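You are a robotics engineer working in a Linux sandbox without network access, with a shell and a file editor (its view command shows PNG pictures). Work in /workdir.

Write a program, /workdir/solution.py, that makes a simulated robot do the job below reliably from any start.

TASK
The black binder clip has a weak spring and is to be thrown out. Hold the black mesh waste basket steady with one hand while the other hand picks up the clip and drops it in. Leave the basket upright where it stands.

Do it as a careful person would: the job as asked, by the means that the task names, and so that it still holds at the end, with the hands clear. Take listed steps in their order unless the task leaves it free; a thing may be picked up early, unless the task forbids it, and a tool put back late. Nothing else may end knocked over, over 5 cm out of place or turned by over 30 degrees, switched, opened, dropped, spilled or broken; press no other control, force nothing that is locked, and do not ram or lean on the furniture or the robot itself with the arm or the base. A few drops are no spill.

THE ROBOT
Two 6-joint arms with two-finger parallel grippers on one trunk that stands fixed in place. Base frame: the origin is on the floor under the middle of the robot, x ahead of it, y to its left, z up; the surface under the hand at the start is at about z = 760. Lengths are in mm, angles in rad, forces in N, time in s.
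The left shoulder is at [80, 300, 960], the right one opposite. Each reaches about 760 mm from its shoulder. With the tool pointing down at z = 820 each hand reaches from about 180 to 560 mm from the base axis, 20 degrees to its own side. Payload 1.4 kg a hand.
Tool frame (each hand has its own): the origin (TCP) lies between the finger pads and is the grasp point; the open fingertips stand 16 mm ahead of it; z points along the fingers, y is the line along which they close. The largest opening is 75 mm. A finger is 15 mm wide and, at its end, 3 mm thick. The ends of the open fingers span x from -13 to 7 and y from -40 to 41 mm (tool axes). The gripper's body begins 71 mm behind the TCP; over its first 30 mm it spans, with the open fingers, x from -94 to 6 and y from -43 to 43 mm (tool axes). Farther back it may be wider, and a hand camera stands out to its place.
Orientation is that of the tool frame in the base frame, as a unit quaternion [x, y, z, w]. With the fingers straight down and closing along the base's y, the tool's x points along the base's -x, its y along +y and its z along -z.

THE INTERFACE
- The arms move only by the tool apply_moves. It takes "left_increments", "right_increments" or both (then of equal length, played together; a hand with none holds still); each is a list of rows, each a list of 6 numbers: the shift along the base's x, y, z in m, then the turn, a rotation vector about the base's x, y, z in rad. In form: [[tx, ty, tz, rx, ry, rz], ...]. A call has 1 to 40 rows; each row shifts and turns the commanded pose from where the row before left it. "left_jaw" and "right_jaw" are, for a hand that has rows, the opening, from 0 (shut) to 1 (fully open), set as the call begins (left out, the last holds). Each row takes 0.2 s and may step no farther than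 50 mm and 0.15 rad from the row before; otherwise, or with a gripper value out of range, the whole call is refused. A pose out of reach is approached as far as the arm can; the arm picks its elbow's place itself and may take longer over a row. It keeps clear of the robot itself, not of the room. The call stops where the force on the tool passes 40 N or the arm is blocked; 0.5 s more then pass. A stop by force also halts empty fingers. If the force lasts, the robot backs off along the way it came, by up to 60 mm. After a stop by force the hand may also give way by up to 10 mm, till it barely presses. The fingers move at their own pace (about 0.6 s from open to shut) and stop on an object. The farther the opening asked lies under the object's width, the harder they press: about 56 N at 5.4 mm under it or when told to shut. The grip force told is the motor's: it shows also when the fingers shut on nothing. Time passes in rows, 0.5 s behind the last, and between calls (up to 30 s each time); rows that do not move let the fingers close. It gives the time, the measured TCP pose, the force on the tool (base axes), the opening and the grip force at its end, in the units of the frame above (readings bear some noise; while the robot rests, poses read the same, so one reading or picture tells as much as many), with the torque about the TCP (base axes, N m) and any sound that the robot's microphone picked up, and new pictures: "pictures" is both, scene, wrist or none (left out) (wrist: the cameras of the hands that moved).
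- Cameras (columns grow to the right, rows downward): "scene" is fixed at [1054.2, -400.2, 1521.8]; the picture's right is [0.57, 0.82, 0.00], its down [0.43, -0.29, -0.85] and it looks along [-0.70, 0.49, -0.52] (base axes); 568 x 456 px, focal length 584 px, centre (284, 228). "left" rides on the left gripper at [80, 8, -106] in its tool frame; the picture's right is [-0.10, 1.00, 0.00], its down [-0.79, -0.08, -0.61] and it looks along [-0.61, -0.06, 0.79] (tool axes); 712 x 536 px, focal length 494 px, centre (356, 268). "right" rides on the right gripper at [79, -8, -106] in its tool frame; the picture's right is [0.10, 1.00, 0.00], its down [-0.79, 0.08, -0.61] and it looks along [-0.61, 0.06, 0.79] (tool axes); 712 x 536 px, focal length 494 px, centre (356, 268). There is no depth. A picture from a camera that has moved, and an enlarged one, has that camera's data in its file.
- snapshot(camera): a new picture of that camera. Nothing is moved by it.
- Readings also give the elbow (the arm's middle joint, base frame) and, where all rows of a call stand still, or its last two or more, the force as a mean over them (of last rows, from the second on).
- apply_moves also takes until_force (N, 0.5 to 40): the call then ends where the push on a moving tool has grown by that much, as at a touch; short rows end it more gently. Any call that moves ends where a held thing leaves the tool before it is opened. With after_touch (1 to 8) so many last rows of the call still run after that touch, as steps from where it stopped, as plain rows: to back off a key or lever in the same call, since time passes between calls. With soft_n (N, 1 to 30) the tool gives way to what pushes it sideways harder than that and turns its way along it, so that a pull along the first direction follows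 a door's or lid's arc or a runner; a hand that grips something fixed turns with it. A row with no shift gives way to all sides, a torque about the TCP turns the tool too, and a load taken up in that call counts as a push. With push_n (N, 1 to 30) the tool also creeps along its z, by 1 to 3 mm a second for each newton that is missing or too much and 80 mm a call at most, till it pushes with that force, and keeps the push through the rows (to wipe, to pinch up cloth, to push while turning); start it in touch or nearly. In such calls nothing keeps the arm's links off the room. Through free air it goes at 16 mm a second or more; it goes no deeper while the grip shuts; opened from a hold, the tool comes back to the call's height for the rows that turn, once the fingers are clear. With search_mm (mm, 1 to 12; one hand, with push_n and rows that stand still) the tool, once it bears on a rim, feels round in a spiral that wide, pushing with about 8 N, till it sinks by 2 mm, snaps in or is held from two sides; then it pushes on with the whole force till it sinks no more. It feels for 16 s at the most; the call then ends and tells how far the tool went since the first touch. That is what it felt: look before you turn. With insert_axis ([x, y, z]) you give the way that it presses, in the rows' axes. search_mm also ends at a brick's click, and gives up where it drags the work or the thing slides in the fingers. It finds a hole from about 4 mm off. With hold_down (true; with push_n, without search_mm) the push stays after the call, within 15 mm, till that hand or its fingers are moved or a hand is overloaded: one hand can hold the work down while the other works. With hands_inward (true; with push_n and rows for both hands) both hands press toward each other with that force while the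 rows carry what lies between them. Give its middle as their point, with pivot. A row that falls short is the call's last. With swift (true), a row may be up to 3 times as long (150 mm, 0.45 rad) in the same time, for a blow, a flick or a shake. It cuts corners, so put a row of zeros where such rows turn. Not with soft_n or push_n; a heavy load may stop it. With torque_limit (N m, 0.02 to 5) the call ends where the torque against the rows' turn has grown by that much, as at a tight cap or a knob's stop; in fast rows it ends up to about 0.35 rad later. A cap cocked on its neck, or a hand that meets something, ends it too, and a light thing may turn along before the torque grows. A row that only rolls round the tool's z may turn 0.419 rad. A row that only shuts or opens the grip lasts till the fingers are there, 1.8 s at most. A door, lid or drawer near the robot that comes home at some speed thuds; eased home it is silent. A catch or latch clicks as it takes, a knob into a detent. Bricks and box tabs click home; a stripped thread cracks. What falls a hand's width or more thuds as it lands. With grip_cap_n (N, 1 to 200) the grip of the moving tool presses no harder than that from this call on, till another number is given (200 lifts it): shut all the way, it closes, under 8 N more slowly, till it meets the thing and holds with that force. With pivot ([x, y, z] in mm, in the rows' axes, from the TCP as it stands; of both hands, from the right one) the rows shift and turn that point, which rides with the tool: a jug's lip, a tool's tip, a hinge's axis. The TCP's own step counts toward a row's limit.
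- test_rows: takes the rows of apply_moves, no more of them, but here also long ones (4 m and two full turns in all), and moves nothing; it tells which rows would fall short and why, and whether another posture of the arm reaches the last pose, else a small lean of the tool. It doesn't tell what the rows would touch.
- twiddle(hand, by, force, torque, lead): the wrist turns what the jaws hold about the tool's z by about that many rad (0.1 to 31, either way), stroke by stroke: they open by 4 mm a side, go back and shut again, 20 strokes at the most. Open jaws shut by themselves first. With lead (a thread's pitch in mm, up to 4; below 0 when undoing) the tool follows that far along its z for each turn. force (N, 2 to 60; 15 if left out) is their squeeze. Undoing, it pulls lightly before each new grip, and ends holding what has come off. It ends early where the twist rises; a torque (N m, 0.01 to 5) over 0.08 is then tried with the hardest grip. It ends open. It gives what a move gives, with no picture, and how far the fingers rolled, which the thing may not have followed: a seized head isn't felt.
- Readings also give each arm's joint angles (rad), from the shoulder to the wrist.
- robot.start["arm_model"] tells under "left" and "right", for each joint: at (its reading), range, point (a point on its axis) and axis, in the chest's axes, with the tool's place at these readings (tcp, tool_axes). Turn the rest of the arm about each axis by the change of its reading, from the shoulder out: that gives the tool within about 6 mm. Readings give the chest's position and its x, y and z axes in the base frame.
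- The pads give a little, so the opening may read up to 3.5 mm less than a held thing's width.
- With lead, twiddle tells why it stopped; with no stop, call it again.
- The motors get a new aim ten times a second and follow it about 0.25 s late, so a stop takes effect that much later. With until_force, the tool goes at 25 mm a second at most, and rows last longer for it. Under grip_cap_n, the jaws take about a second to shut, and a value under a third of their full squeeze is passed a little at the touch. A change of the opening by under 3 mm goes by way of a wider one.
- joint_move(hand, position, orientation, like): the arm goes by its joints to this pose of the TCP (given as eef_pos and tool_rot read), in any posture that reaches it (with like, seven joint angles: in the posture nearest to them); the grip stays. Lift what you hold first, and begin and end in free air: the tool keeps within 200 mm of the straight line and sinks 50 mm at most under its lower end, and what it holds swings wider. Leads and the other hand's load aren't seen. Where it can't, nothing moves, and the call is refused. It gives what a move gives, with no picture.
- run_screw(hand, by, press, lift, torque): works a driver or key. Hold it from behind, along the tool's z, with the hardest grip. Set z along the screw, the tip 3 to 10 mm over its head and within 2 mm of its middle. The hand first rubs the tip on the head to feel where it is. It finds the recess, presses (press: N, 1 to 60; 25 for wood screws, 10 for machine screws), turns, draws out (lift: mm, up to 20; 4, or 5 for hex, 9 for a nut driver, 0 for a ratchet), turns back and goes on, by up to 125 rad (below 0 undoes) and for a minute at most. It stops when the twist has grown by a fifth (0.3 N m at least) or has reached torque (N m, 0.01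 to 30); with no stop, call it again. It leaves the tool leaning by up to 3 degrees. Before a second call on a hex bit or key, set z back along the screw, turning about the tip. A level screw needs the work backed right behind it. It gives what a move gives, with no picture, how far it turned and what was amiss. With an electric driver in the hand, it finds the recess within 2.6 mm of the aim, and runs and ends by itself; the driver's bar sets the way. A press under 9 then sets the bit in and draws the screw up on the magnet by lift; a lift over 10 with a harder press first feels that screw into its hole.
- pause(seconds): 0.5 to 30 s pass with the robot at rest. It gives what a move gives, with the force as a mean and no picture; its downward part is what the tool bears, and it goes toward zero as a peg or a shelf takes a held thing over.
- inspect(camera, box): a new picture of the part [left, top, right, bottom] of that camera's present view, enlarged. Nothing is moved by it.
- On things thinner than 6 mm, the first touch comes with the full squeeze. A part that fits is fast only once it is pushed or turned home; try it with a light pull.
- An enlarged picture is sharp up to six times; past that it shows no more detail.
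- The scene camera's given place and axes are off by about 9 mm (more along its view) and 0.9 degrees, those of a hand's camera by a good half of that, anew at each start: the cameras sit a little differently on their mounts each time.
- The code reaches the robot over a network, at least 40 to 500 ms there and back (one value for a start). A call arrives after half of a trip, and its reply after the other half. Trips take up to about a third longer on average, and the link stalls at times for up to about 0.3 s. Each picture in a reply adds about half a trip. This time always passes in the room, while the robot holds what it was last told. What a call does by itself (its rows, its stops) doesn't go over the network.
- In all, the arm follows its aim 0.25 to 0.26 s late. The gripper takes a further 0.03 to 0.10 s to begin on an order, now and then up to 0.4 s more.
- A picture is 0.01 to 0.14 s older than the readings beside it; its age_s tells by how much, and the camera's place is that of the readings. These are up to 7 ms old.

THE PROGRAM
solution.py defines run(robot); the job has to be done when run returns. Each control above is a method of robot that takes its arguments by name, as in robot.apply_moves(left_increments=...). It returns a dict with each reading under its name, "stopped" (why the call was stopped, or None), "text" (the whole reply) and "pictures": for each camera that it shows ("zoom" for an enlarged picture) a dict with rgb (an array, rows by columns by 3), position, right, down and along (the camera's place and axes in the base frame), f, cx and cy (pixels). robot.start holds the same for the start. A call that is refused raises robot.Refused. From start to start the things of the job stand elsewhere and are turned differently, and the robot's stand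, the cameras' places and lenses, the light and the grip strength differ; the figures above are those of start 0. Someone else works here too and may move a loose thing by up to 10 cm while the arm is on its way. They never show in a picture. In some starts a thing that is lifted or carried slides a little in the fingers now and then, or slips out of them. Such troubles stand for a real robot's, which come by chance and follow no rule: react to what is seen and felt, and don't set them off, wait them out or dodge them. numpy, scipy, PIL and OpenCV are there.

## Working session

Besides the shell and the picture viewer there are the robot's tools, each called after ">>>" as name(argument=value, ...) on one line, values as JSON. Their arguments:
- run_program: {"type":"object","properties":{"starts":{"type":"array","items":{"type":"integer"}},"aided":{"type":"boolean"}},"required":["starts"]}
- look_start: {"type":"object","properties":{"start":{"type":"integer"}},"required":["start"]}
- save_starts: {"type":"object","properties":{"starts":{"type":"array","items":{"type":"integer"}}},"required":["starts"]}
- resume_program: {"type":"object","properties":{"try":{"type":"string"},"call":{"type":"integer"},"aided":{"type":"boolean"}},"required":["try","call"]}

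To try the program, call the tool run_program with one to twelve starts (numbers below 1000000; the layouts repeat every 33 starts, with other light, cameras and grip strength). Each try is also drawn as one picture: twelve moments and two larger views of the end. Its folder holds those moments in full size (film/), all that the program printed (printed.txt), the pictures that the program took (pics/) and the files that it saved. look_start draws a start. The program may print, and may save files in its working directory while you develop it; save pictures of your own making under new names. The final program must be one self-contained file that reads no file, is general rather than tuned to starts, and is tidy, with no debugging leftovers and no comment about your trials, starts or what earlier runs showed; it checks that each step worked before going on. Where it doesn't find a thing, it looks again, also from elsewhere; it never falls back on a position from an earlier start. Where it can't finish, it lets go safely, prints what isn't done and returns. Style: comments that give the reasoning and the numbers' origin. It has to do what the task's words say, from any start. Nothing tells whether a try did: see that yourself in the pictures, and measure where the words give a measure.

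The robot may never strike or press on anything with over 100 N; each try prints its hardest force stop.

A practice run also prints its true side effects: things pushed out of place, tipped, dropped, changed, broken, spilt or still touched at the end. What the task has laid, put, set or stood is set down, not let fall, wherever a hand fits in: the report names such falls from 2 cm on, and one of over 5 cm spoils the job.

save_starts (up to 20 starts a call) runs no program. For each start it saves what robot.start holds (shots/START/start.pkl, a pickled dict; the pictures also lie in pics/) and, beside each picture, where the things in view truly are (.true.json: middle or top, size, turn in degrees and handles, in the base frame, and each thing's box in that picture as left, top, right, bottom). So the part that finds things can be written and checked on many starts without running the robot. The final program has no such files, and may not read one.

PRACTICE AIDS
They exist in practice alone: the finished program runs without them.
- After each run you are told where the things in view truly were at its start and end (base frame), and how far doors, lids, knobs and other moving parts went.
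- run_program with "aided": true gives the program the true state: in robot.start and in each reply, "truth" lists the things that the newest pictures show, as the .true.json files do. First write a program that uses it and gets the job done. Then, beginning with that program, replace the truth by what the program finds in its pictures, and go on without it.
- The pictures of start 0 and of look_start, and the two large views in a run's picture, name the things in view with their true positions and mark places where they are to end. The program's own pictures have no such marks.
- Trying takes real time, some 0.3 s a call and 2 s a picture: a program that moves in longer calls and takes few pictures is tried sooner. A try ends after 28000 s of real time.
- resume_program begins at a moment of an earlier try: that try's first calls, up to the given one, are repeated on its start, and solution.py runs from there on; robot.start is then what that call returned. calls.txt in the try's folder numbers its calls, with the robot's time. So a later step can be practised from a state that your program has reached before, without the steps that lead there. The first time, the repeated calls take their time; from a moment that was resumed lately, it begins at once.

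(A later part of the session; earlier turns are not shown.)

View /workdir/pics/m.png

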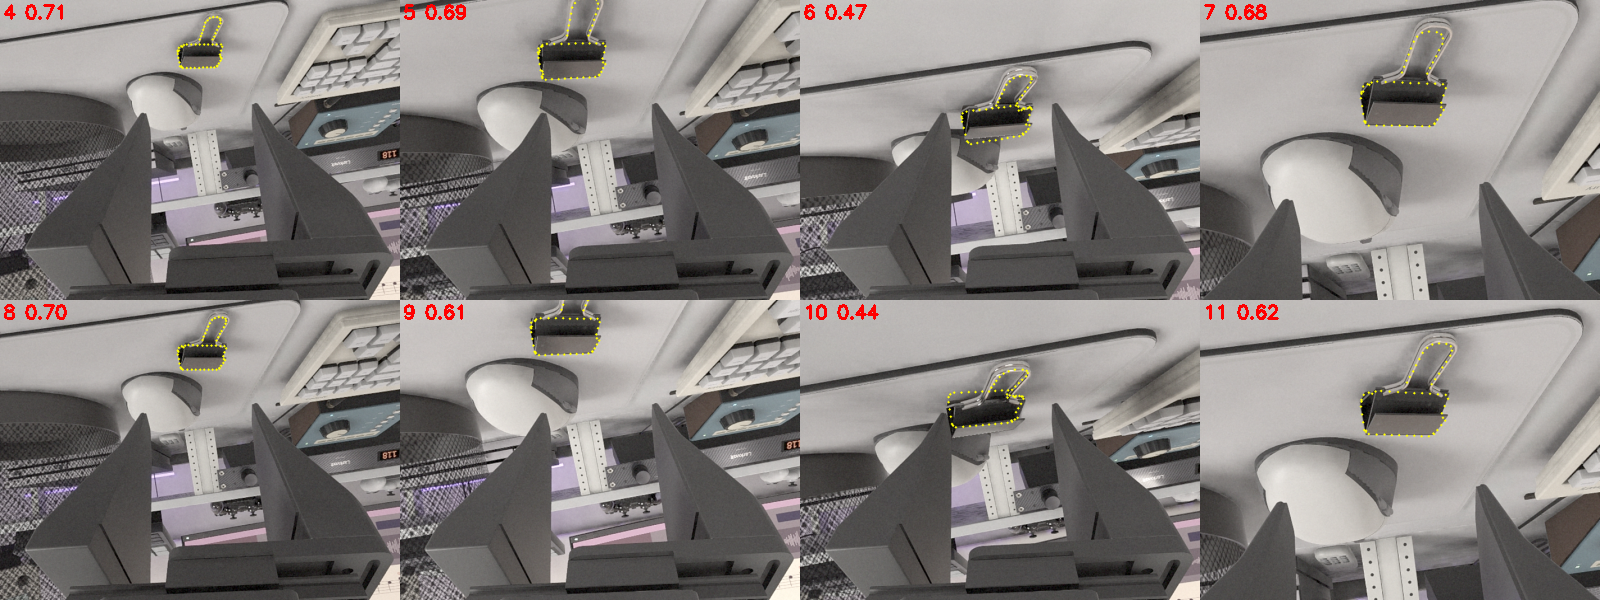

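```bash
cd /workdir && cat b.sh lg.sh && wc -l dev/*.py && cat dev/a_head.py dev/dbg.py dev/b_arm.py dev/c_poses.py
```

```text
#!/bin/bash
/workdir/build.sh a_head dbg b_arm c_poses d_view e1_basket e2_clip f_hand g_job
#!/bin/bash
# compact log view: lg.sh runprefix
for d in /workdir/runs/$1*; do echo "== $d"; grep -v '^  t=' $d/log.txt | grep -v 'shift\|basket again \[ *-\?[0-3]\.' | cut -c1-130; grep -h '^  t=' $d/log.txt | grep -i 'reach\|heard\|stop\|force\|left the\|block' | sed 's/lag.*F \[[^]]*\]//' | cut -c1-220; done
   60 dev/a_head.py
  156 dev/b_arm.py
  130 dev/c_poses.py
  141 dev/d_view.py
   36 dev/dbg.py
   98 dev/e1_basket.py
  121 dev/e2_clip.py
  178 dev/e_old.py
  178 dev/e_things.py
  120 dev/f_hand.py
  273 dev/g_job.py
   34 dev/lib.py
    9 dev/show.py
   10 dev/t1.py
   19 dev/t10.py
   25 dev/t11.py
   34 dev/t12.py
    5 dev/t13.py
   37 dev/t14.py
   13 dev/t15.py
   10 dev/t16.py
    8 dev/t2.py
   17 dev/t3.py
   18 dev/t4.py
   24 dev/t5.py
   32 dev/t6.py
    8 dev/t7.py
   15 dev/t8.py
    5 dev/t9.py
   11 dev/util.py
   42 dev/x_aided.py
 1867 total
"""Hold the mesh waste basket by its rim with one hand; pick up the binder clip
with the other and drop it in.

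The scene camera tells roughly where both things are. The joints are soft, so
the last centimetres are steered by each hand's own camera, which is first
calibrated on the fingertips that it sees. Lengths are in mm, angles in rad.
"""
from collections import namedtuple
from functools import partial
from itertools import product

import cv2
import numpy as np
from scipy import ndimage
from scipy.spatial.transform import Rotation, Slerp

UP = np.array([0.0, 0.0, 1.0])

# The surface is given as z = 760; both things stand on a 3 mm mat.
DESK_Z = 763.0

# The basket, measured in enlarged pictures: a mesh cone under a solid band.
BASKET_HEIGHT = 290.0
RIM_RADIUS = 130.0
FOOT_RADIUS = 108.0
RIM_Z = DESK_Z + BASKET_HEIGHT

MAX_GAP = 75.0


class Trouble(Exception):
    """A step failed in a way that the program cannot put right."""


def unit(v):
    return v / np.linalg.norm(v, axis=-1, keepdims=True)


def level(azimuth):
    """Horizontal unit vectors at these azimuths."""
    azimuth = np.asarray(azimuth, float)
    return np.stack([np.cos(azimuth), np.sin(azimuth), np.zeros_like(azimuth)], -1)


def grid(*axes):
    """Every combination of the axes' values, as one flat array per axis."""
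    return [a.ravel() for a in np.meshgrid(*axes, indexing="ij")]


def tool_axes(closing, tilt, cant=0.0):
    """Tool orientations whose fingers close along the azimuth `closing`.

    The fingers point down, then swing by `tilt` about the closing line, away
    from the camera's side; `cant` raises one end of the closing line.
    """
    tilt, cant = np.asarray(tilt)[..., None], np.asarray(cant)[..., None]
    y = level(closing) * np.cos(cant) + UP * np.sin(cant)
    down = level(closing) * np.sin(cant) - UP * np.cos(cant)
    z = down * np.cos(tilt) + level(np.asarray(closing) - np.pi / 2) * np.sin(tilt)
    return np.stack([np.cross(y, z), y, z], -1)
import pickle,builtins
_log=open('log.txt','w')
def log(*a): builtins.print(*a,file=_log); _log.flush()
INFO={}; CROPS=[]; VIEWS=[]
np.set_printoptions(precision=1,suppress=True,linewidth=170)
def dbg_call(h,rows,opt):
    r=h.reply
    extra=' '.join(f"{k[-3:]}={v if isinstance(v,str) else round(v,2)}" for k,v in opt.items() if "incr" not in k)
    snd=[l for l in r['text'].split('\n') if not l.startswith(('left_','right_','chest','time_s','left joints','right joints','truth'))]
    log(f"  t={r['time_s']} {h.name[0]} n={len(rows)} d={rows[:,:3].sum(0)*1e3} {extra} -> {h.tcp} lag {h.aim[0]-h.tcp} gap {h.gap} F {h.force} {r['stopped'] or ''} {snd or ''}")
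def dbg_seen(r):
    for o in r.get('truth',[]):
        if o['name'] in('binder clip','waste paper basket','computer mouse'):
            k=(o['centre'],o.get('yaw'),o.get('tilt'))
            if INFO.get(o['name'])!=k: INFO[o['name']]=k; log('  TRUE',o['name'],*k)
def dbg_gam(im): return np.clip((im/255.)**0.65*255,0,255).astype(np.uint8)
def dbg_add(im,txt):
    im=cv2.resize(im,(400,300),interpolation=cv2.INTER_AREA); cv2.putText(im,f'{len(CROPS)} {txt}',(3,18),0,.6,(255,0,0),2); CROPS.append(im); dbg_end()
def dbg_clip(v,c):
    im=dbg_gam(v.picture['rgb'])
    for P,n,w in clip_outline(v,np.r_[c.spot,c.yaw,c.lean][None],c.rest):
        for p,ww in zip(P[0],w[0]):
            if ww>0 and np.abs(p).max()<3000: cv2.circle(im,tuple(np.round(p).astype(int)),2,(255,255,0),-1)
    VIEWS.append(('clip',v.picture,v.position,tuple(c))); dbg_add(im,f'{c.quality:.2f}')
    return f'#{len(CROPS)-1} {c.spot} yaw {np.degrees(c.yaw):.0f} rest {c.rest} q {c.quality:.2f}'
def dbg_rim(s,rim):
    v,tcp=s; im=dbg_gam(v.picture['rgb']); T=leaning(INFO['lean'][None])
    for P,n,w in band_outline(v,(tcp+T[0]@(rim-tcp))[None],T,128)[0]:
        for p,ww in zip(P[0],w[0]):
            if ww>0: cv2.circle(im,tuple(np.round(p).astype(int)),3,(255,255,0),-1)
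    VIEWS.append(('rim',v.picture,v.position,tcp,rim)); dbg_add(im,'rim')
def dbg_end():
    if not CROPS: return
    n=4; C=CROPS+[CROPS[0]*0]*(-len(CROPS)%n)
    cv2.imwrite('fits.png',np.vstack([np.hstack(C[i:i+n]) for i in range(0,len(C),n)])[...,::-1])
    pickle.dump(VIEWS,open('views.pkl','wb'))
# ---------------------------------------------------------------- kinematics

class Arm:
    """Closed-form kinematics of one arm, built from the robot's own arm model.

    A posture is six angles: the azimuth of the arm's plane, the downward pitch
    of the upper arm, of the forearm and of the wrist link in that plane, the
    tool's bend out of the plane, and its roll.
    """

    def __init__(self, model, chest):
        joints = [0, 1, 3, 4, 5, 6]          # the third of the seven readings is a dummy
        point = np.array(model["point"])[joints] + chest
        axis = np.array(model["axis"])[joints]
        tcp = np.array(model["tcp"]) + chest
        axes = np.array(model["tool_axes"]).T
        wrist = point[4] + axis[4] * ((point[5] - point[4]) @ axis[4])
        self.foot = np.append(point[0, :2], point[1, 2])
        self.shoulder_offset = np.linalg.norm(point[1] - self.foot)
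        self.links = np.linalg.norm(np.diff([*point[1:4], wrist], axis=0), axis=1)
        self.wrist_in_tool = axes.T @ (wrist - tcp)

        # Carry each joint's range over to the posture's own angles.
        posture = self.solve(tcp, axes)[0]
        side = level(posture[0] + np.pi / 2)
        own_axis = [UP, side, side, side, self.frames(posture)[3], axes[:, 2]]
        sense = np.sign(np.sum(axis * own_axis, axis=1))
        travel = np.array(model["range"])[joints] - np.array(model["at"])[joints, None]
        self.limits = np.sort(self.joints(posture)[:, None] + sense[:, None] * travel, axis=1)

    @staticmethod
    def joints(posture):
        """Each joint's own angle: pitches count from the link before."""
        angles = np.array(posture)
        angles[..., 2:4] = np.diff(posture[..., 1:4], axis=-1)
        return angles

    def margin(self, posture):
        """How far the nearest joint is from its end."""
        angles = self.joints(posture)
        return np.minimum(angles - self.limits[:, 0], self.limits[:, 1] - angles).min(-1)

    def frames(self, posture):
        """Elbow, forearm's end, wrist, the bend joint's axis, TCP and tool axes."""
        out, side = level(posture[..., 0]), level(posture[..., 0] + np.pi / 2)
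        cos, sin = np.cos(posture)[..., None], np.sin(posture)[..., None]
        upper, fore, last = (out * cos[..., i, :] - UP * sin[..., i, :] for i in (1, 2, 3))
        elbow = self.foot + out * self.shoulder_offset + upper * self.links[0]
        end = elbow + fore * self.links[1]
        wrist = end + last * self.links[2]
        front = np.cross(last, side)
        z = last * cos[..., 4, :] + side * sin[..., 4, :]
        x = -front * cos[..., 5, :] - np.cross(z, front) * sin[..., 5, :]
        axes = np.stack([x, np.cross(z, x), z], -1)
        return elbow, end, wrist, front, wrist - axes @ self.wrist_in_tool, axes

    def solve(self, tcp, axes):
        """Elbow-up postures for these poses, and the reach that is left over."""
        wrist = tcp + axes @ self.wrist_in_tool - self.foot
        azimuth = np.arctan2(wrist[..., 1], wrist[..., 0])
        out, side = level(azimuth), level(azimuth + np.pi / 2)
        x, z = axes[..., 0], axes[..., 2]
        pitch = np.arctan2(-z[..., 2], np.sum(z * out, -1))
        bend = np.arcsin(np.clip(np.sum(z * side, -1), -1, 1))
        front = out * np.sin(pitch)[..., None] + UP * np.cos(pitch)[..., None]
        roll = np.arctan2(-np.sum(x * np.cross(z, front), -1), -np.sum(x * front, -1))
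        a, b, c = self.links
        ahead = np.sum(wrist * out, -1) - self.shoulder_offset - c * np.cos(pitch)
        above = wrist[..., 2] + c * np.sin(pitch)
        span = np.hypot(ahead, above)
        line = np.arctan2(-above, ahead)
        upper = line - np.arccos(np.clip((a * a + span ** 2 - b * b) / (2 * a * span), -1, 1))
        fore = line + np.arccos(np.clip((b * b + span ** 2 - a * a) / (2 * b * span), -1, 1))
        return np.stack([azimuth, upper, fore, pitch, bend, roll], -1), a + b - span

    def balls(self, posture, gap):
        """Centres and radii of balls that cover the hand and the arm.

        The first six are the fingers. Sizes are from the robot's description
        and from pictures of it, rounded up.
        """
        elbow, end, wrist, front, tcp, axes = self.frames(posture)
        half = gap / 2
        hand = np.array(
            [[-1, s * (half + 2), 8, 8] for s in (-1, 1)]
            + [[-11, s * (half + 5), -18, 19] for s in (-1, 1)]
            + [[-22, s * (half + 12), -48, 31] for s in (-1, 1)]
            + [[x, y, -76, 22] for x in (-20, -74) for y in (-28, 28)]        # slide
            + [[-43, 0, -110, 36], [-43, 0, -155, 36]]                        # motors
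            + [[40, 0, -110, 14], [87, 0, -116, 24]])                         # camera
        centres = tcp[..., None, :] + np.einsum("...ij,kj->...ki", axes, hand[:, :3])
        links = [wrist + 70 * front] + [end + t * (elbow - end) for t in (0, 0.25, 0.5, 0.75, 1)]
        radii = np.concatenate([hand[:, 3], [45, 48, 42, 42, 42, 52]])
        return np.concatenate([centres, np.stack(links, -2)], -2), radii


# ------------------------------------------------------------ room and paths

def basket_distance(points, rim):
    """Distance of points from the basket's wall; `rim` is the middle of its mouth."""
    offset = points - rim
    outward = np.hypot(offset[..., 0], offset[..., 1]) - RIM_RADIUS
    wall = np.array([FOOT_RADIUS - RIM_RADIUS, -BASKET_HEIGHT])
    along = np.clip((outward * wall[0] + offset[..., 2] * wall[1]) / (wall @ wall), 0, 1)
    return np.hypot(outward - along * wall[0], offset[..., 2] - along * wall[1])


def trunk_distance(points):
    """Distance from the beam that carries the shoulders (measured in pictures)."""
    outside = np.abs(points - [55.0, 0.0, 850.0]) - [120.0, 415.0, 45.0]
    return np.linalg.norm(np.maximum(outside, 0), axis=-1)


def clearance(centres, radii, rim, other_arm, floor):
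    """Free space round each ball: to the basket, trunk, other arm and a floor height."""
    other_centres, other_radii = other_arm
    squares = ((centres ** 2).sum(-1)[..., None] + (other_centres ** 2).sum(-1)
               - 2 * centres @ other_centres.T)
    to_arm = (np.sqrt(np.maximum(squares, 0)) - other_radii).min(-1)
    nearest = np.minimum.reduce([basket_distance(centres, rim), trunk_distance(centres),
                                 to_arm, centres[..., 2] - floor])
    return nearest - radii


def curve(start, knots, goal, samples):
    """Postures along cubic Bezier curves; `knots` holds the two inner control points."""
    t = np.linspace(0, 1, samples)[:, None]
    return ((1 - t) ** 3 * start + 3 * t * (1 - t) ** 2 * knots[..., :1, :]
            + 3 * t * t * (1 - t) * knots[..., 1:, :] + t ** 3 * goal)


def plan_path(arm, start, goal, gap, room):
    """A short, smooth path of postures that keeps away from what `room` measures.

    The control points are found by the cross-entropy method. 55 mm is the room
    sought: the scene camera's error and the arm's sag together, with some over.
    """
    def cost(knots):
        postures = curve(start, knots, goal, 28)
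        centres, radii = arm.balls(postures, gap)
        step = np.linalg.norm(np.diff(centres, axis=1), axis=-1).mean(-1)
        tight = np.maximum(0, 55 - room(centres, radii).min(-1)) / 15
        strain = np.maximum(0, 0.12 - arm.margin(postures)) / 0.02
        stretch = np.maximum(0, 0.3 - arm.joints(postures)[..., 2]) / 0.05
        weight = 1 + tight ** 3 + strain ** 2 + stretch ** 2
        return (step * (weight[:, 1:] + weight[:, :-1])).sum(-1)

    random = np.random.default_rng(0)
    best = start + np.array([[1 / 3], [2 / 3]]) * (goal - start)
    mean, spread = best, np.full(best.shape, min(0.45, np.abs(goal - start).max()))
    for _ in range(14):
        knots = mean + spread * random.standard_normal((160, *best.shape))
        knots[0], knots[1] = best, mean
        elite = knots[np.argsort(cost(knots))[:16]]
        best, mean, spread = elite[0], elite.mean(0), 0.75 * elite.std(0) + 0.25 * spread
    return curve(start, best, goal, 200)
# ------------------------------------------------------------ choice of poses

# The rim is pinched at the middle of its band, 10 mm under its top.
HOLD_RADIUS = 126.5
HOLD_DEPTH = 10.0
HOLD_HOVER = 80.0

# Over the clip the fingertips stay well above its 17 mm while the camera checks.
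CLIP_HOVER = 35.0


def shortfall(value, wanted, scale):
    """Penalty that grows with the square of what `value` lacks."""
    return (np.maximum(0, wanted - value) / scale) ** 2


def reach_cost(arm, tcp, axes):
    """Postures for these poses and a cost for being near the arm's limits.

    Some reach and joint travel must be left for the corrections by camera.
    """
    posture, spare = arm.solve(tcp, axes)
    margin = arm.margin(posture)
    cost = shortfall(spare, 25, 10) + shortfall(margin, 0.2, 0.08)
    return posture, np.where((spare > 3) & (margin > 0.03), cost, np.inf)


def choose_hold(arm, rim, clip, other_arm):
    """Where and how to pinch the rim: its azimuth round the basket and the tool's axes.

    The fingers close across the wall and lean along it, as the wrist cannot
    point straight down at this height. The side away from the clip is best.
    """
    azimuth, tilt, sense = grid(np.radians(np.arange(0, 360, 4)),
                                np.radians(np.arange(10, 71, 5)), [0, 1])
    axes = tool_axes(azimuth + np.pi * sense, tilt)
    tcp = rim + level(azimuth) * HOLD_RADIUS - UP * HOLD_DEPTH
    posture, cost = reach_cost(arm, tcp, axes)
    cost += reach_cost(arm, tcp + UP * HOLD_HOVER, axes)[1]
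    room = clearance(*arm.balls(posture, MAX_GAP), rim, other_arm, DESK_Z)
    cost += shortfall(room[:, 6:].min(-1), 25, 8) + (tilt / 0.7) ** 2 + (posture[:, 4] / 0.5) ** 2
    cost += 1.5 * level(azimuth) @ unit((clip - rim) * [1, 1, 0])
    best = np.argmin(cost)
    if not np.isfinite(cost[best]):
        raise Trouble("the basket's rim is out of reach")
    return azimuth[best], axes[best]


def grasp_point(spot, axes):
    """The TCP that pinches the body over `spot`, with the fingertips 2 mm over the desk."""
    return spot + UP * 7 - axes[..., 2] * 11


def look_point(spot, axes):
    """A TCP some 100 mm short of the grasp from which the hand's camera sees the clip."""
    return grasp_point(spot, axes) + UP * 20 - axes[..., 2] * 85


def choose_grasp(arm, clip, rim, other_arm):
    """Tool axes and opening for pinching the clip across its two ends.

    Far from the shoulder the tool has to lean, and may have to close askew;
    the light clip then turns square as the fingers meet it.
    """
    skew, sense, tilt, cant = grid(np.radians(np.arange(-40, 41, 5)), [0, 1],
                                   np.radians(np.arange(-30, 52, 3)),
                                   np.radians(np.arange(-12, 13, 3)))
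    axes = tool_axes(clip.yaw + skew + np.pi * sense, tilt, cant)
    # 8 mm spare at each side; the body is 22 mm long.
    gaps = RESTS[clip.rest][2] * np.cos(skew) + 22 * np.abs(np.sin(skew)) + 16
    cost = (skew / 0.25) ** 2 + (cant / 0.11) ** 2 + (tilt / 0.6) ** 2
    for tcp, share in (look_point(clip.spot, axes), 0.5), (grasp_point(clip.spot, axes), 1):
        posture, strain = reach_cost(arm, tcp, axes)
        centres, radii = arm.balls(posture, 55)
        room = clearance(centres, radii, rim, other_arm, -np.inf).min(-1)
        height = (centres[..., 2] - radii - DESK_Z)[:, 6:].min(-1)
        cost += share * (strain + shortfall(room, 35, 8) + shortfall(height, 35, 20))
        cost[(room < 4) | (height < 4)] = np.inf
    best = np.argmin(cost)
    log('grasp', np.degrees([skew[best],tilt[best],cant[best]]), f'room {room[best]:.0f} height {height[best]:.0f} cost {cost[best]:.1f}') #DBG
    if not np.isfinite(cost[best]):
        raise Trouble("the clip lies where the hand cannot reach it")
    return axes[best], gaps[best]


def choose_survey(arm, target, rim, other_arm):
    """A pose from which the hand's camera overlooks the desk round `target`, or None."""
    closing, tilt, far = grid(np.radians(np.arange(0, 360, 15)), np.radians(np.arange(-30, 46, 15)),
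                              [290, 340, 390])
    axes = tool_axes(closing, tilt)
    # The target shows above the fingertips, on a line 24 degrees off the tool's z.
    eye = target - far[:, None] * (axes @ [-np.sin(0.42), 0, np.cos(0.42)])
    tcp = eye - axes @ [80, 0, -106]
    posture, cost = reach_cost(arm, tcp, axes)
    room = clearance(*arm.balls(posture, MAX_GAP), rim, other_arm, DESK_Z + 70).min(-1)
    sight = basket_distance(eye + np.linspace(0, 1, 12)[:, None, None] * (target - eye), rim).min(0)
    cost += shortfall(room, 50, 8) + shortfall(sight, 50, 15) + (tilt / 0.4) ** 2 + ((far - 390) / 80) ** 2
    cost[room < 25] = np.inf
    best = np.argmin(cost)
    return (tcp[best], axes[best]) if np.isfinite(cost[best]) else None


def choose_drop(arm, rim, other_arm):
    """A pose low over the basket's mouth, with the closing line level so the clip falls free."""
    steps = np.arange(-60, 61, 20)
    dx, dy, rise, closing, tilt = grid(steps, steps, np.arange(0, 161, 20),
                                       np.radians(np.arange(0, 360, 20)),
                                       np.radians(np.arange(20, 81, 10)))
    tcp = rim + np.stack([dx, dy, rise], -1)
    axes = tool_axes(closing, tilt)
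    posture, cost = reach_cost(arm, tcp, axes)
    usable = np.isfinite(cost) & (np.hypot(dx, dy) < 75)
    if not usable.any():
        raise Trouble("the basket's mouth is out of reach")
    tcp, axes, posture, cost = tcp[usable], axes[usable], posture[usable], cost[usable]
    room = clearance(*arm.balls(posture, 50), rim, other_arm, DESK_Z).min(-1)
    cost += shortfall(room, 40, 8) + (posture[:, 4] / 0.5) ** 2 + (1 + axes[:, 2, 2]) ** 2 * 2
    cost += (((tcp - rim) / [35, 35, 60]) ** 2).sum(-1)
    best = np.argmin(cost)
    log('drop', tcp[best] - rim, f'room {room[best]:.0f} cost {cost[best]:.1f}') #DBG
    return tcp[best], axes[best]


def choose_retreat(arm, tcp, axes, rim, other_arm):
    """A TCP, up and toward the robot, that leaves a hand's width round the hand."""
    shifts = np.stack(grid(np.arange(-120, 1, 30), np.arange(-120, 121, 30), np.arange(0, 91, 30)), -1)
    posture, cost = reach_cost(arm, tcp + shifts, np.broadcast_to(axes, (len(shifts), 3, 3)))
    room = clearance(*arm.balls(posture, MAX_GAP), rim, other_arm, DESK_Z).min(-1)
    cost += shortfall(room, 100, 15) + ((shifts / 100) ** 2).sum(-1)
    return tcp + shifts[np.argmin(cost)] if np.isfinite(cost).any() else tcp
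```

```bash
cd /workdir && cat dev/f_hand.py dev/g_job.py
```

```text
# -------------------------------------------------------------------- motion

class Hand:
    """One hand: its latest readings and the ways to move it."""

    def __init__(self, robot, name):
        self.robot, self.name = robot, name
        self.arm = Arm(robot.start["arm_model"][name], np.array(robot.start["chest position"]))
        self.read(robot.start)
        self.aim = self.tcp.copy(), Rotation.from_matrix(self.axes)      # the commanded pose
        self.sightings = [(View(robot.start["pictures"][name]), self.tcp, self.axes, self.gap)]
        self.camera_shift = None

    def read(self, reply):
        self.reply = reply
        self.tcp = np.array(reply[self.name + "_eef_pos"], float)
        self.axes = Rotation.from_quat(reply[self.name + "_tool_rot"]).as_matrix()
        self.gap = reply[self.name + "_finger_gap"]
        self.force = np.array(reply[self.name + "_contact_force"], float) #DBG

    def posture(self):
        return self.arm.solve(self.tcp, self.axes)[0]

    def balls(self):
        return self.arm.balls(self.posture(), self.gap)

    def play(self, rows, gap=None, **options):
        """Run rows (mm and rad); returns why they were stopped, or None."""
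        rows = np.array(rows, float)
        for row in rows:
            self.aim = self.aim[0] + row[:3], Rotation.from_rotvec(row[3:]) * self.aim[1]
        rows[:, :3] /= 1000
        if gap is not None:
            options[self.name + "_jaw"] = gap / MAX_GAP
        for first in range(0, len(rows), 40):
            options[self.name + "_increments"] = rows[first:first + 40].tolist()
            self.read(self.robot.apply_moves(**options))
            dbg_call(self, rows[first:first + 40], options) #DBG
            if self.reply["stopped"]:
                self.aim = self.tcp.copy(), Rotation.from_matrix(self.axes)
                return self.reply["stopped"]
        return None

    def set_gap(self, gap, **options):
        return self.play(np.zeros((3, 6)), gap, **options)

    def trace(self, points, axes, pace, **options):
        """Move through a dense list of poses at about `pace` mm a row, easing in and out."""
        turns = Rotation.from_matrix(axes)
        # A turn of 1 rad counts as 330 mm, so a row of 33 mm turns by 0.1 rad at most.
        steps = np.maximum(np.linalg.norm(np.diff(points, axis=0), axis=1),
                           330 * (turns[1:] * turns[:-1].inv()).magnitude())
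        way = np.append(0, np.cumsum(steps + 1e-9))
        count = int(np.ceil(way[-1] / pace)) + 2
        speed = np.minimum(np.minimum(np.arange(count), np.arange(count)[::-1]) + 1, 3)
        marks = np.append(0, np.cumsum(speed)) / speed.sum() * way[-1]
        index = np.interp(marks, way, np.arange(len(way)))
        points = np.stack([np.interp(marks, way, points[:, i]) for i in range(3)], -1)
        turns = Slerp(np.arange(len(way)), turns)(index)
        rows = np.hstack([np.diff(points, axis=0), (turns[1:] * turns[:-1].inv()).as_rotvec()])
        return self.play(np.vstack([rows, np.zeros(6)]), **options)

    def go_straight(self, tcp, axes=None, pace=20, **options):
        axes = self.axes if axes is None else axes
        return self.trace(np.array([self.tcp, tcp]), np.array([self.axes, axes]), pace, **options)

    def go_round(self, tcp, axes, room, pace=28, **options):
        """Move to a pose along a planned path that keeps clear of the room."""
        path = plan_path(self.arm, self.posture(), self.arm.solve(tcp, axes)[0], self.gap, room)
        points, turns = self.arm.frames(path)[4:]
        # The command starts where the last one ended, not where the tool came to rest.
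        fade = np.linspace(1, 0, len(path))[:, None]
        twist = (self.aim[1] * Rotation.from_matrix(self.axes).inv()).as_rotvec()
        points = points + fade * (self.aim[0] - self.tcp)
        turns = Rotation.from_rotvec(fade * twist).as_matrix() @ turns
        return self.trace(points, turns, pace, **options)

    def sink(self, tcp, axes):
        """Come down on a pose from above.

        Friction leaves the soft arm up to 14 mm short, so it is nudged on till
        it reads the height. It creeps in jumps of up to 7 mm; where 9 mm of
        nudges bring nothing, it stands on something and the push is taken off.
        """
        if self.go_straight(tcp, axes, pace=10):
            return
        unspent = 0
        for _ in range(8):
            miss, height = tcp - self.tcp, self.tcp[2]
            if miss[2] > -1.5 or unspent > 9:
                break
            step = np.clip(miss[2], -8, -3)
            if self.play([[*(0.5 * miss[:2] * (unspent < 2)), step, 0, 0, 0], np.zeros(6)]):
                return
            unspent = max(0, unspent - step - (height - self.tcp[2]))
        self.play([[0, 0, unspent + 3, 0, 0, 0]])

    def rise(self, height):
        """Lift straight up; turning round from a descent takes up to 20 mm more of command."""
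        goal = self.tcp + UP * height
        stopped = self.go_straight(goal, pace=14)
        if not stopped and goal[2] - self.tcp[2] > 8:
            stopped = self.go_straight(goal, pace=14)
        return stopped

    def look(self):
        """A new view from the hand's camera. The first three also serve to calibrate it."""
        self.play(np.zeros((1, 6)), pictures="wrist")
        picture = self.reply["pictures"][self.name]
        if len(self.sightings) < 3:
            self.sightings.append((View(picture), self.tcp, self.axes, self.gap))
            self.camera_shift = find_camera_shift(self.sightings)[0]
            log(self.name, 'shift', self.camera_shift) #DBG
        return self.corrected(picture)

    def corrected(self, picture):
        view = View(picture)
        view.position += self.axes @ self.camera_shift
        mask_hand(view, self.tcp, self.axes, self.gap)
        return view
# ------------------------------------------------------------------- the job

# Fit qualities that count as a find: true fits score 0.4 to 0.65 for the rim
# and 0.6 to 0.9 for the clip; clutter stays under the limits.
RIM_FOUND = 0.27
CLIP_FOUND = 0.55
CLIP_FOLLOWED = 0.48

# Shut on nothing, the fingers read 0; on the rim about 7, on the clip 13 to 33.
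EMPTY_GAP = 3.0


class Job:
    """The steps of the job, and what is known of the two things."""

    def __init__(self, robot):
        self.robot = robot
        self.hands = [Hand(robot, "left"), Hand(robot, "right")]
        self.picker, self.holder = self.hands
        self.rim = self.scene_rim = self.clip = None
        self.clip_has_fallen = False

    def others(self, hand):
        return next(other for other in self.hands if other is not hand).balls()

    def room(self, hand):
        """The measure of free space for a hand's paths; the floor clears low things on the desk."""
        return partial(clearance, rim=self.rim, other_arm=self.others(hand), floor=DESK_Z + 15)

    def scene(self):
        reply = self.robot.snapshot(camera="scene")
        dbg_seen(reply) #DBG
        return View(reply["pictures"]["scene"])

    # Finding things

    def find_basket(self):
        """Search the space ahead of the robot. Where that fails, an arm may be in the way."""
        for hand in None, *self.hands:
            if hand:
                hand.go_straight(hand.tcp + [-70, 0.3 * hand.tcp[1], 40])
            self.scene_rim, quality = find_basket(self.scene(), [500, 0], 400)
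            log('basket', self.scene_rim, f'{quality:.2f}') #DBG
            if quality > RIM_FOUND:
                self.rim = self.scene_rim
                return
        raise Trouble("the basket is not to be seen")

    def basket_has_moved(self):
        """Compare with the last scene picture, in which the camera's errors were the same."""
        rim, quality = find_basket(self.scene(), self.scene_rim, 130)
        log('basket again', rim - self.scene_rim, f'{quality:.2f}') #DBG
        if quality < RIM_FOUND or np.linalg.norm((rim - self.scene_rim)[:2]) < 14:
            return False
        self.rim = self.scene_rim = rim
        return True

    def spot_clip(self, hand, centre, radius):
        """Search with a hand's camera (None: the scene camera), enlarging the likeliest spots."""
        rests = range(len(RESTS)) if self.clip_has_fallen else [0]

        def fit(view, spot):
            return max((fit_clip(view, spot, 6, ANY_YAW, rest) for rest in rests), key=quality_of)

        view = hand.look() if hand else self.scene()
        guesses = [fit(view, spot) for spot in dark_spots(view, centre, radius, 14)]
        finds = []
        for guess in sorted(guesses, key=quality_of, reverse=True)[:3]:
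            if guess.quality < 0.4:
                break
            reply = self.robot.inspect(camera=hand.name if hand else "scene", box=view.box(guess.spot, 65))
            zoom = (hand.corrected if hand else View)(reply["pictures"]["zoom"])
            finds.append(fit(zoom, guess.spot))
            log('spot', hand and hand.name, f'{guess.quality:.2f}', dbg_clip(zoom, finds[-1])) #DBG
            if finds[-1].quality > CLIP_FOUND + 0.07:
                break
        return max((find for find in finds if find.quality > CLIP_FOUND), key=quality_of, default=None)

    def find_clip(self, hands, places):
        """Look with the scene camera, then with `hands` from over each of `places`."""
        self.clip = self.spot_clip(None, self.rim, 450)
        for place, hand in product(places, hands):
            if self.clip:
                return
            pose = choose_survey(hand.arm, place, self.rim, self.others(hand))
            if pose and (len(hands) == 1 or (place[1] >= self.rim[1]) == (hand.name == "left")):
                hand.go_round(*pose, self.room(hand), gap=MAX_GAP)
                self.clip = self.spot_clip(hand, place, 200) or self.spot_clip(None, self.rim, 450)
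        if not self.clip:
            raise Trouble("the clip is not to be seen")

    def round_basket(self):
        """Places on the desk round the basket, leaving out the far side."""
        return list(self.rim - UP * BASKET_HEIGHT + 260 * level(np.radians([90, 135, 45, -90, -135, -45])))

    def find_clip_again(self):
        last = np.append(self.clip.spot[:2], DESK_Z)
        self.clip = self.spot_clip(self.picker, last, 150)
        if not self.clip:
            self.find_clip([self.picker], [last, *self.round_basket()])

    def follow_clip(self, doubt):
        """Renew the clip's place from the picking hand's camera; False if it is not there."""
        view = self.picker.look()
        dbg_seen(self.picker.reply) #DBG
        clip = fit_clip(view, self.clip.spot, doubt, [self.clip.yaw], self.clip.rest)
        log('follow', clip.spot - self.clip.spot, dbg_clip(view, clip)) #DBG
        if clip.quality > CLIP_FOLLOWED:
            self.clip = clip
        return clip.quality > CLIP_FOLLOWED

    # Holding the basket

    def try_hold(self):
        hand = self.holder
        azimuth, axes = choose_hold(hand.arm, self.rim, self.clip.spot, self.others(hand))

        def grip_point():
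            return self.rim + level(azimuth) * HOLD_RADIUS - UP * HOLD_DEPTH

        sightings = []

        def rim_is_there():
            if self.basket_has_moved():
                return False
            sightings.append((hand.look(), hand.tcp))
            rim, quality = fit_rim(sightings[-2:], self.rim)
            log('rim', rim, rim - self.rim, f'{quality:.2f}', np.degrees(INFO['lean'])); dbg_rim(sightings[-1], rim) #DBG
            if quality > RIM_FOUND:
                self.rim = rim
            return True

        if hand.go_round(grip_point() + UP * HOLD_HOVER, axes, self.room(hand), gap=MAX_GAP) or not rim_is_there():
            return False
        if hand.go_straight(grip_point() + UP * HOLD_HOVER / 2, axes) or not rim_is_there():
            return False
        hand.sink(grip_point(), axes)
        if not rim_is_there():
            return False
        # Centred on the wall, the fingers do not drag the basket as they shut.
        miss = grip_point() - hand.tcp
        miss = level(azimuth) * (miss @ level(azimuth)) + UP * min(miss[2], 0)
        log('hold miss', miss) #DBG
        if np.linalg.norm(miss) > 4:
            hand.sink(hand.tcp + miss, axes)
        hand.set_gap(0, grip_cap_n=15)
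        return self.basket_is_held()

    def basket_is_held(self):
        return EMPTY_GAP < self.holder.gap < 14

    def hold_basket(self):
        for _ in range(4):
            if self.try_hold():
                return
            self.release_basket()
        raise Trouble("the rim could not be gripped")

    def release_basket(self):
        hand = self.holder
        hand.set_gap(MAX_GAP)
        depth = self.rim[2] + HOLD_HOVER - HOLD_DEPTH - hand.tcp[2]
        if depth > 10:
            hand.rise(depth)

    # Picking up the clip

    def try_pick(self):
        hand = self.picker
        doubt = 15.0
        for _ in range(3):
            planned = self.clip
            axes, gap = choose_grasp(hand.arm, planned, self.rim, self.others(hand))
            if hand.go_round(look_point(planned.spot, axes), axes, self.room(hand), gap=gap):
                return False
            if not self.follow_clip(doubt):
                return False
            doubt = 6.0
            if np.linalg.norm(self.clip.spot - planned.spot) < 30 and abs(self.clip.yaw - planned.yaw) < 0.17:
                break
        for _ in range(3):
            if hand.go_straight(grasp_point(self.clip.spot, axes) + UP * CLIP_HOVER, axes):
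                return False
            if not self.follow_clip(doubt):
                return False
            hand.sink(grasp_point(self.clip.spot, axes), axes)
            if not self.follow_clip(4.0):
                return False
            miss = hand.tcp - grasp_point(self.clip.spot, hand.axes)
            across = unit(hand.axes[:, 1] * [1, 1, 0])
            along, height = miss @ np.cross(UP, across), miss[2]
            log(f'grasp miss across {miss @ across:.1f} along {along:.1f} height {height:.1f}') #DBG
            if abs(miss @ across) < 8 and abs(along) < 6 and height < 7:
                hand.set_gap(0, grip_cap_n=200)
                return hand.gap > EMPTY_GAP
            hand.rise(CLIP_HOVER)
        return False

    def back_off(self):
        """Take a low hand back the way it came: straight up, then back along its fingers."""
        hand = self.picker
        if hand.tcp[2] > DESK_Z + 90:
            return None
        # 12 mm more, since friction leaves a rising arm short.
        hover = np.append(hand.tcp[:2], max(hand.tcp[2], DESK_Z + CLIP_HOVER + 27))
        way = np.array([hand.tcp, hover, hover - 15 * UP - 85 * hand.axes[:, 2]])
        return hand.trace(way, np.array(3 * [hand.axes]), pace=14)

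    # Dropping it in

    def carry(self):
        """Bring the clip over the basket's mouth; False if it does not get there."""
        hand = self.picker
        if self.back_off() or hand.gap < EMPTY_GAP:
            return False
        tcp, axes = choose_drop(hand.arm, self.rim, self.others(hand))
        free, start, way = self.room(hand), hand.tcp[:2], (tcp - hand.tcp)[:2]

        def room(centres, radii):
            # Keep near the straight line, over the desk: a clip that slips can be fetched there.
            offset = centres[..., :2, :2].mean(-2) - start
            aside = offset - np.clip(offset @ way / (way @ way), 0, 1)[..., None] * way
            return np.minimum(free(centres, radii), 65 - 0.3 * np.linalg.norm(aside, axis=-1)[..., None])

        return not hand.go_round(tcp, axes, room) and hand.gap > EMPTY_GAP and self.over_mouth()

    def over_mouth(self):
        return np.linalg.norm((self.picker.tcp - self.rim)[:2]) < RIM_RADIUS - 40

    def let_fall(self):
        """Open over the mouth; True once the clip is heard to land."""
        hand = self.picker
        hand.set_gap(60)
        return "thud" in hand.reply["text"]

    def throw_out_clip(self):
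        for _ in range(7):
            if self.try_pick():
                self.clip_has_fallen = True
                if self.carry() and self.let_fall():
                    return
            if self.picker.gap < 45:
                self.picker.set_gap(45)
            self.back_off()
            self.find_clip_again()
        raise Trouble("the clip could not be brought into the basket")

    def withdraw(self):
        for hand in self.picker, self.holder:
            if hand is self.holder:
                self.release_basket()
            hand.go_straight(choose_retreat(hand.arm, hand.tcp, hand.axes, self.rim, self.others(hand)))


def quality_of(clip):
    return clip.quality


def run(robot):
    job = Job(robot)
    try:
        job.find_basket()
        job.find_clip(job.hands, job.round_basket())
        if job.clip.spot[1] < job.rim[1]:         # each hand works on its own side
            job.picker, job.holder = job.holder, job.picker
        job.hold_basket()
        job.throw_out_clip()
        print("The clip is in the basket.")
    except Trouble as trouble:
        print("Not done: the clip is not in the basket, because", trouble)
    if job.rim is not None:
        job.withdraw()
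    dbg_end() #DBG
```

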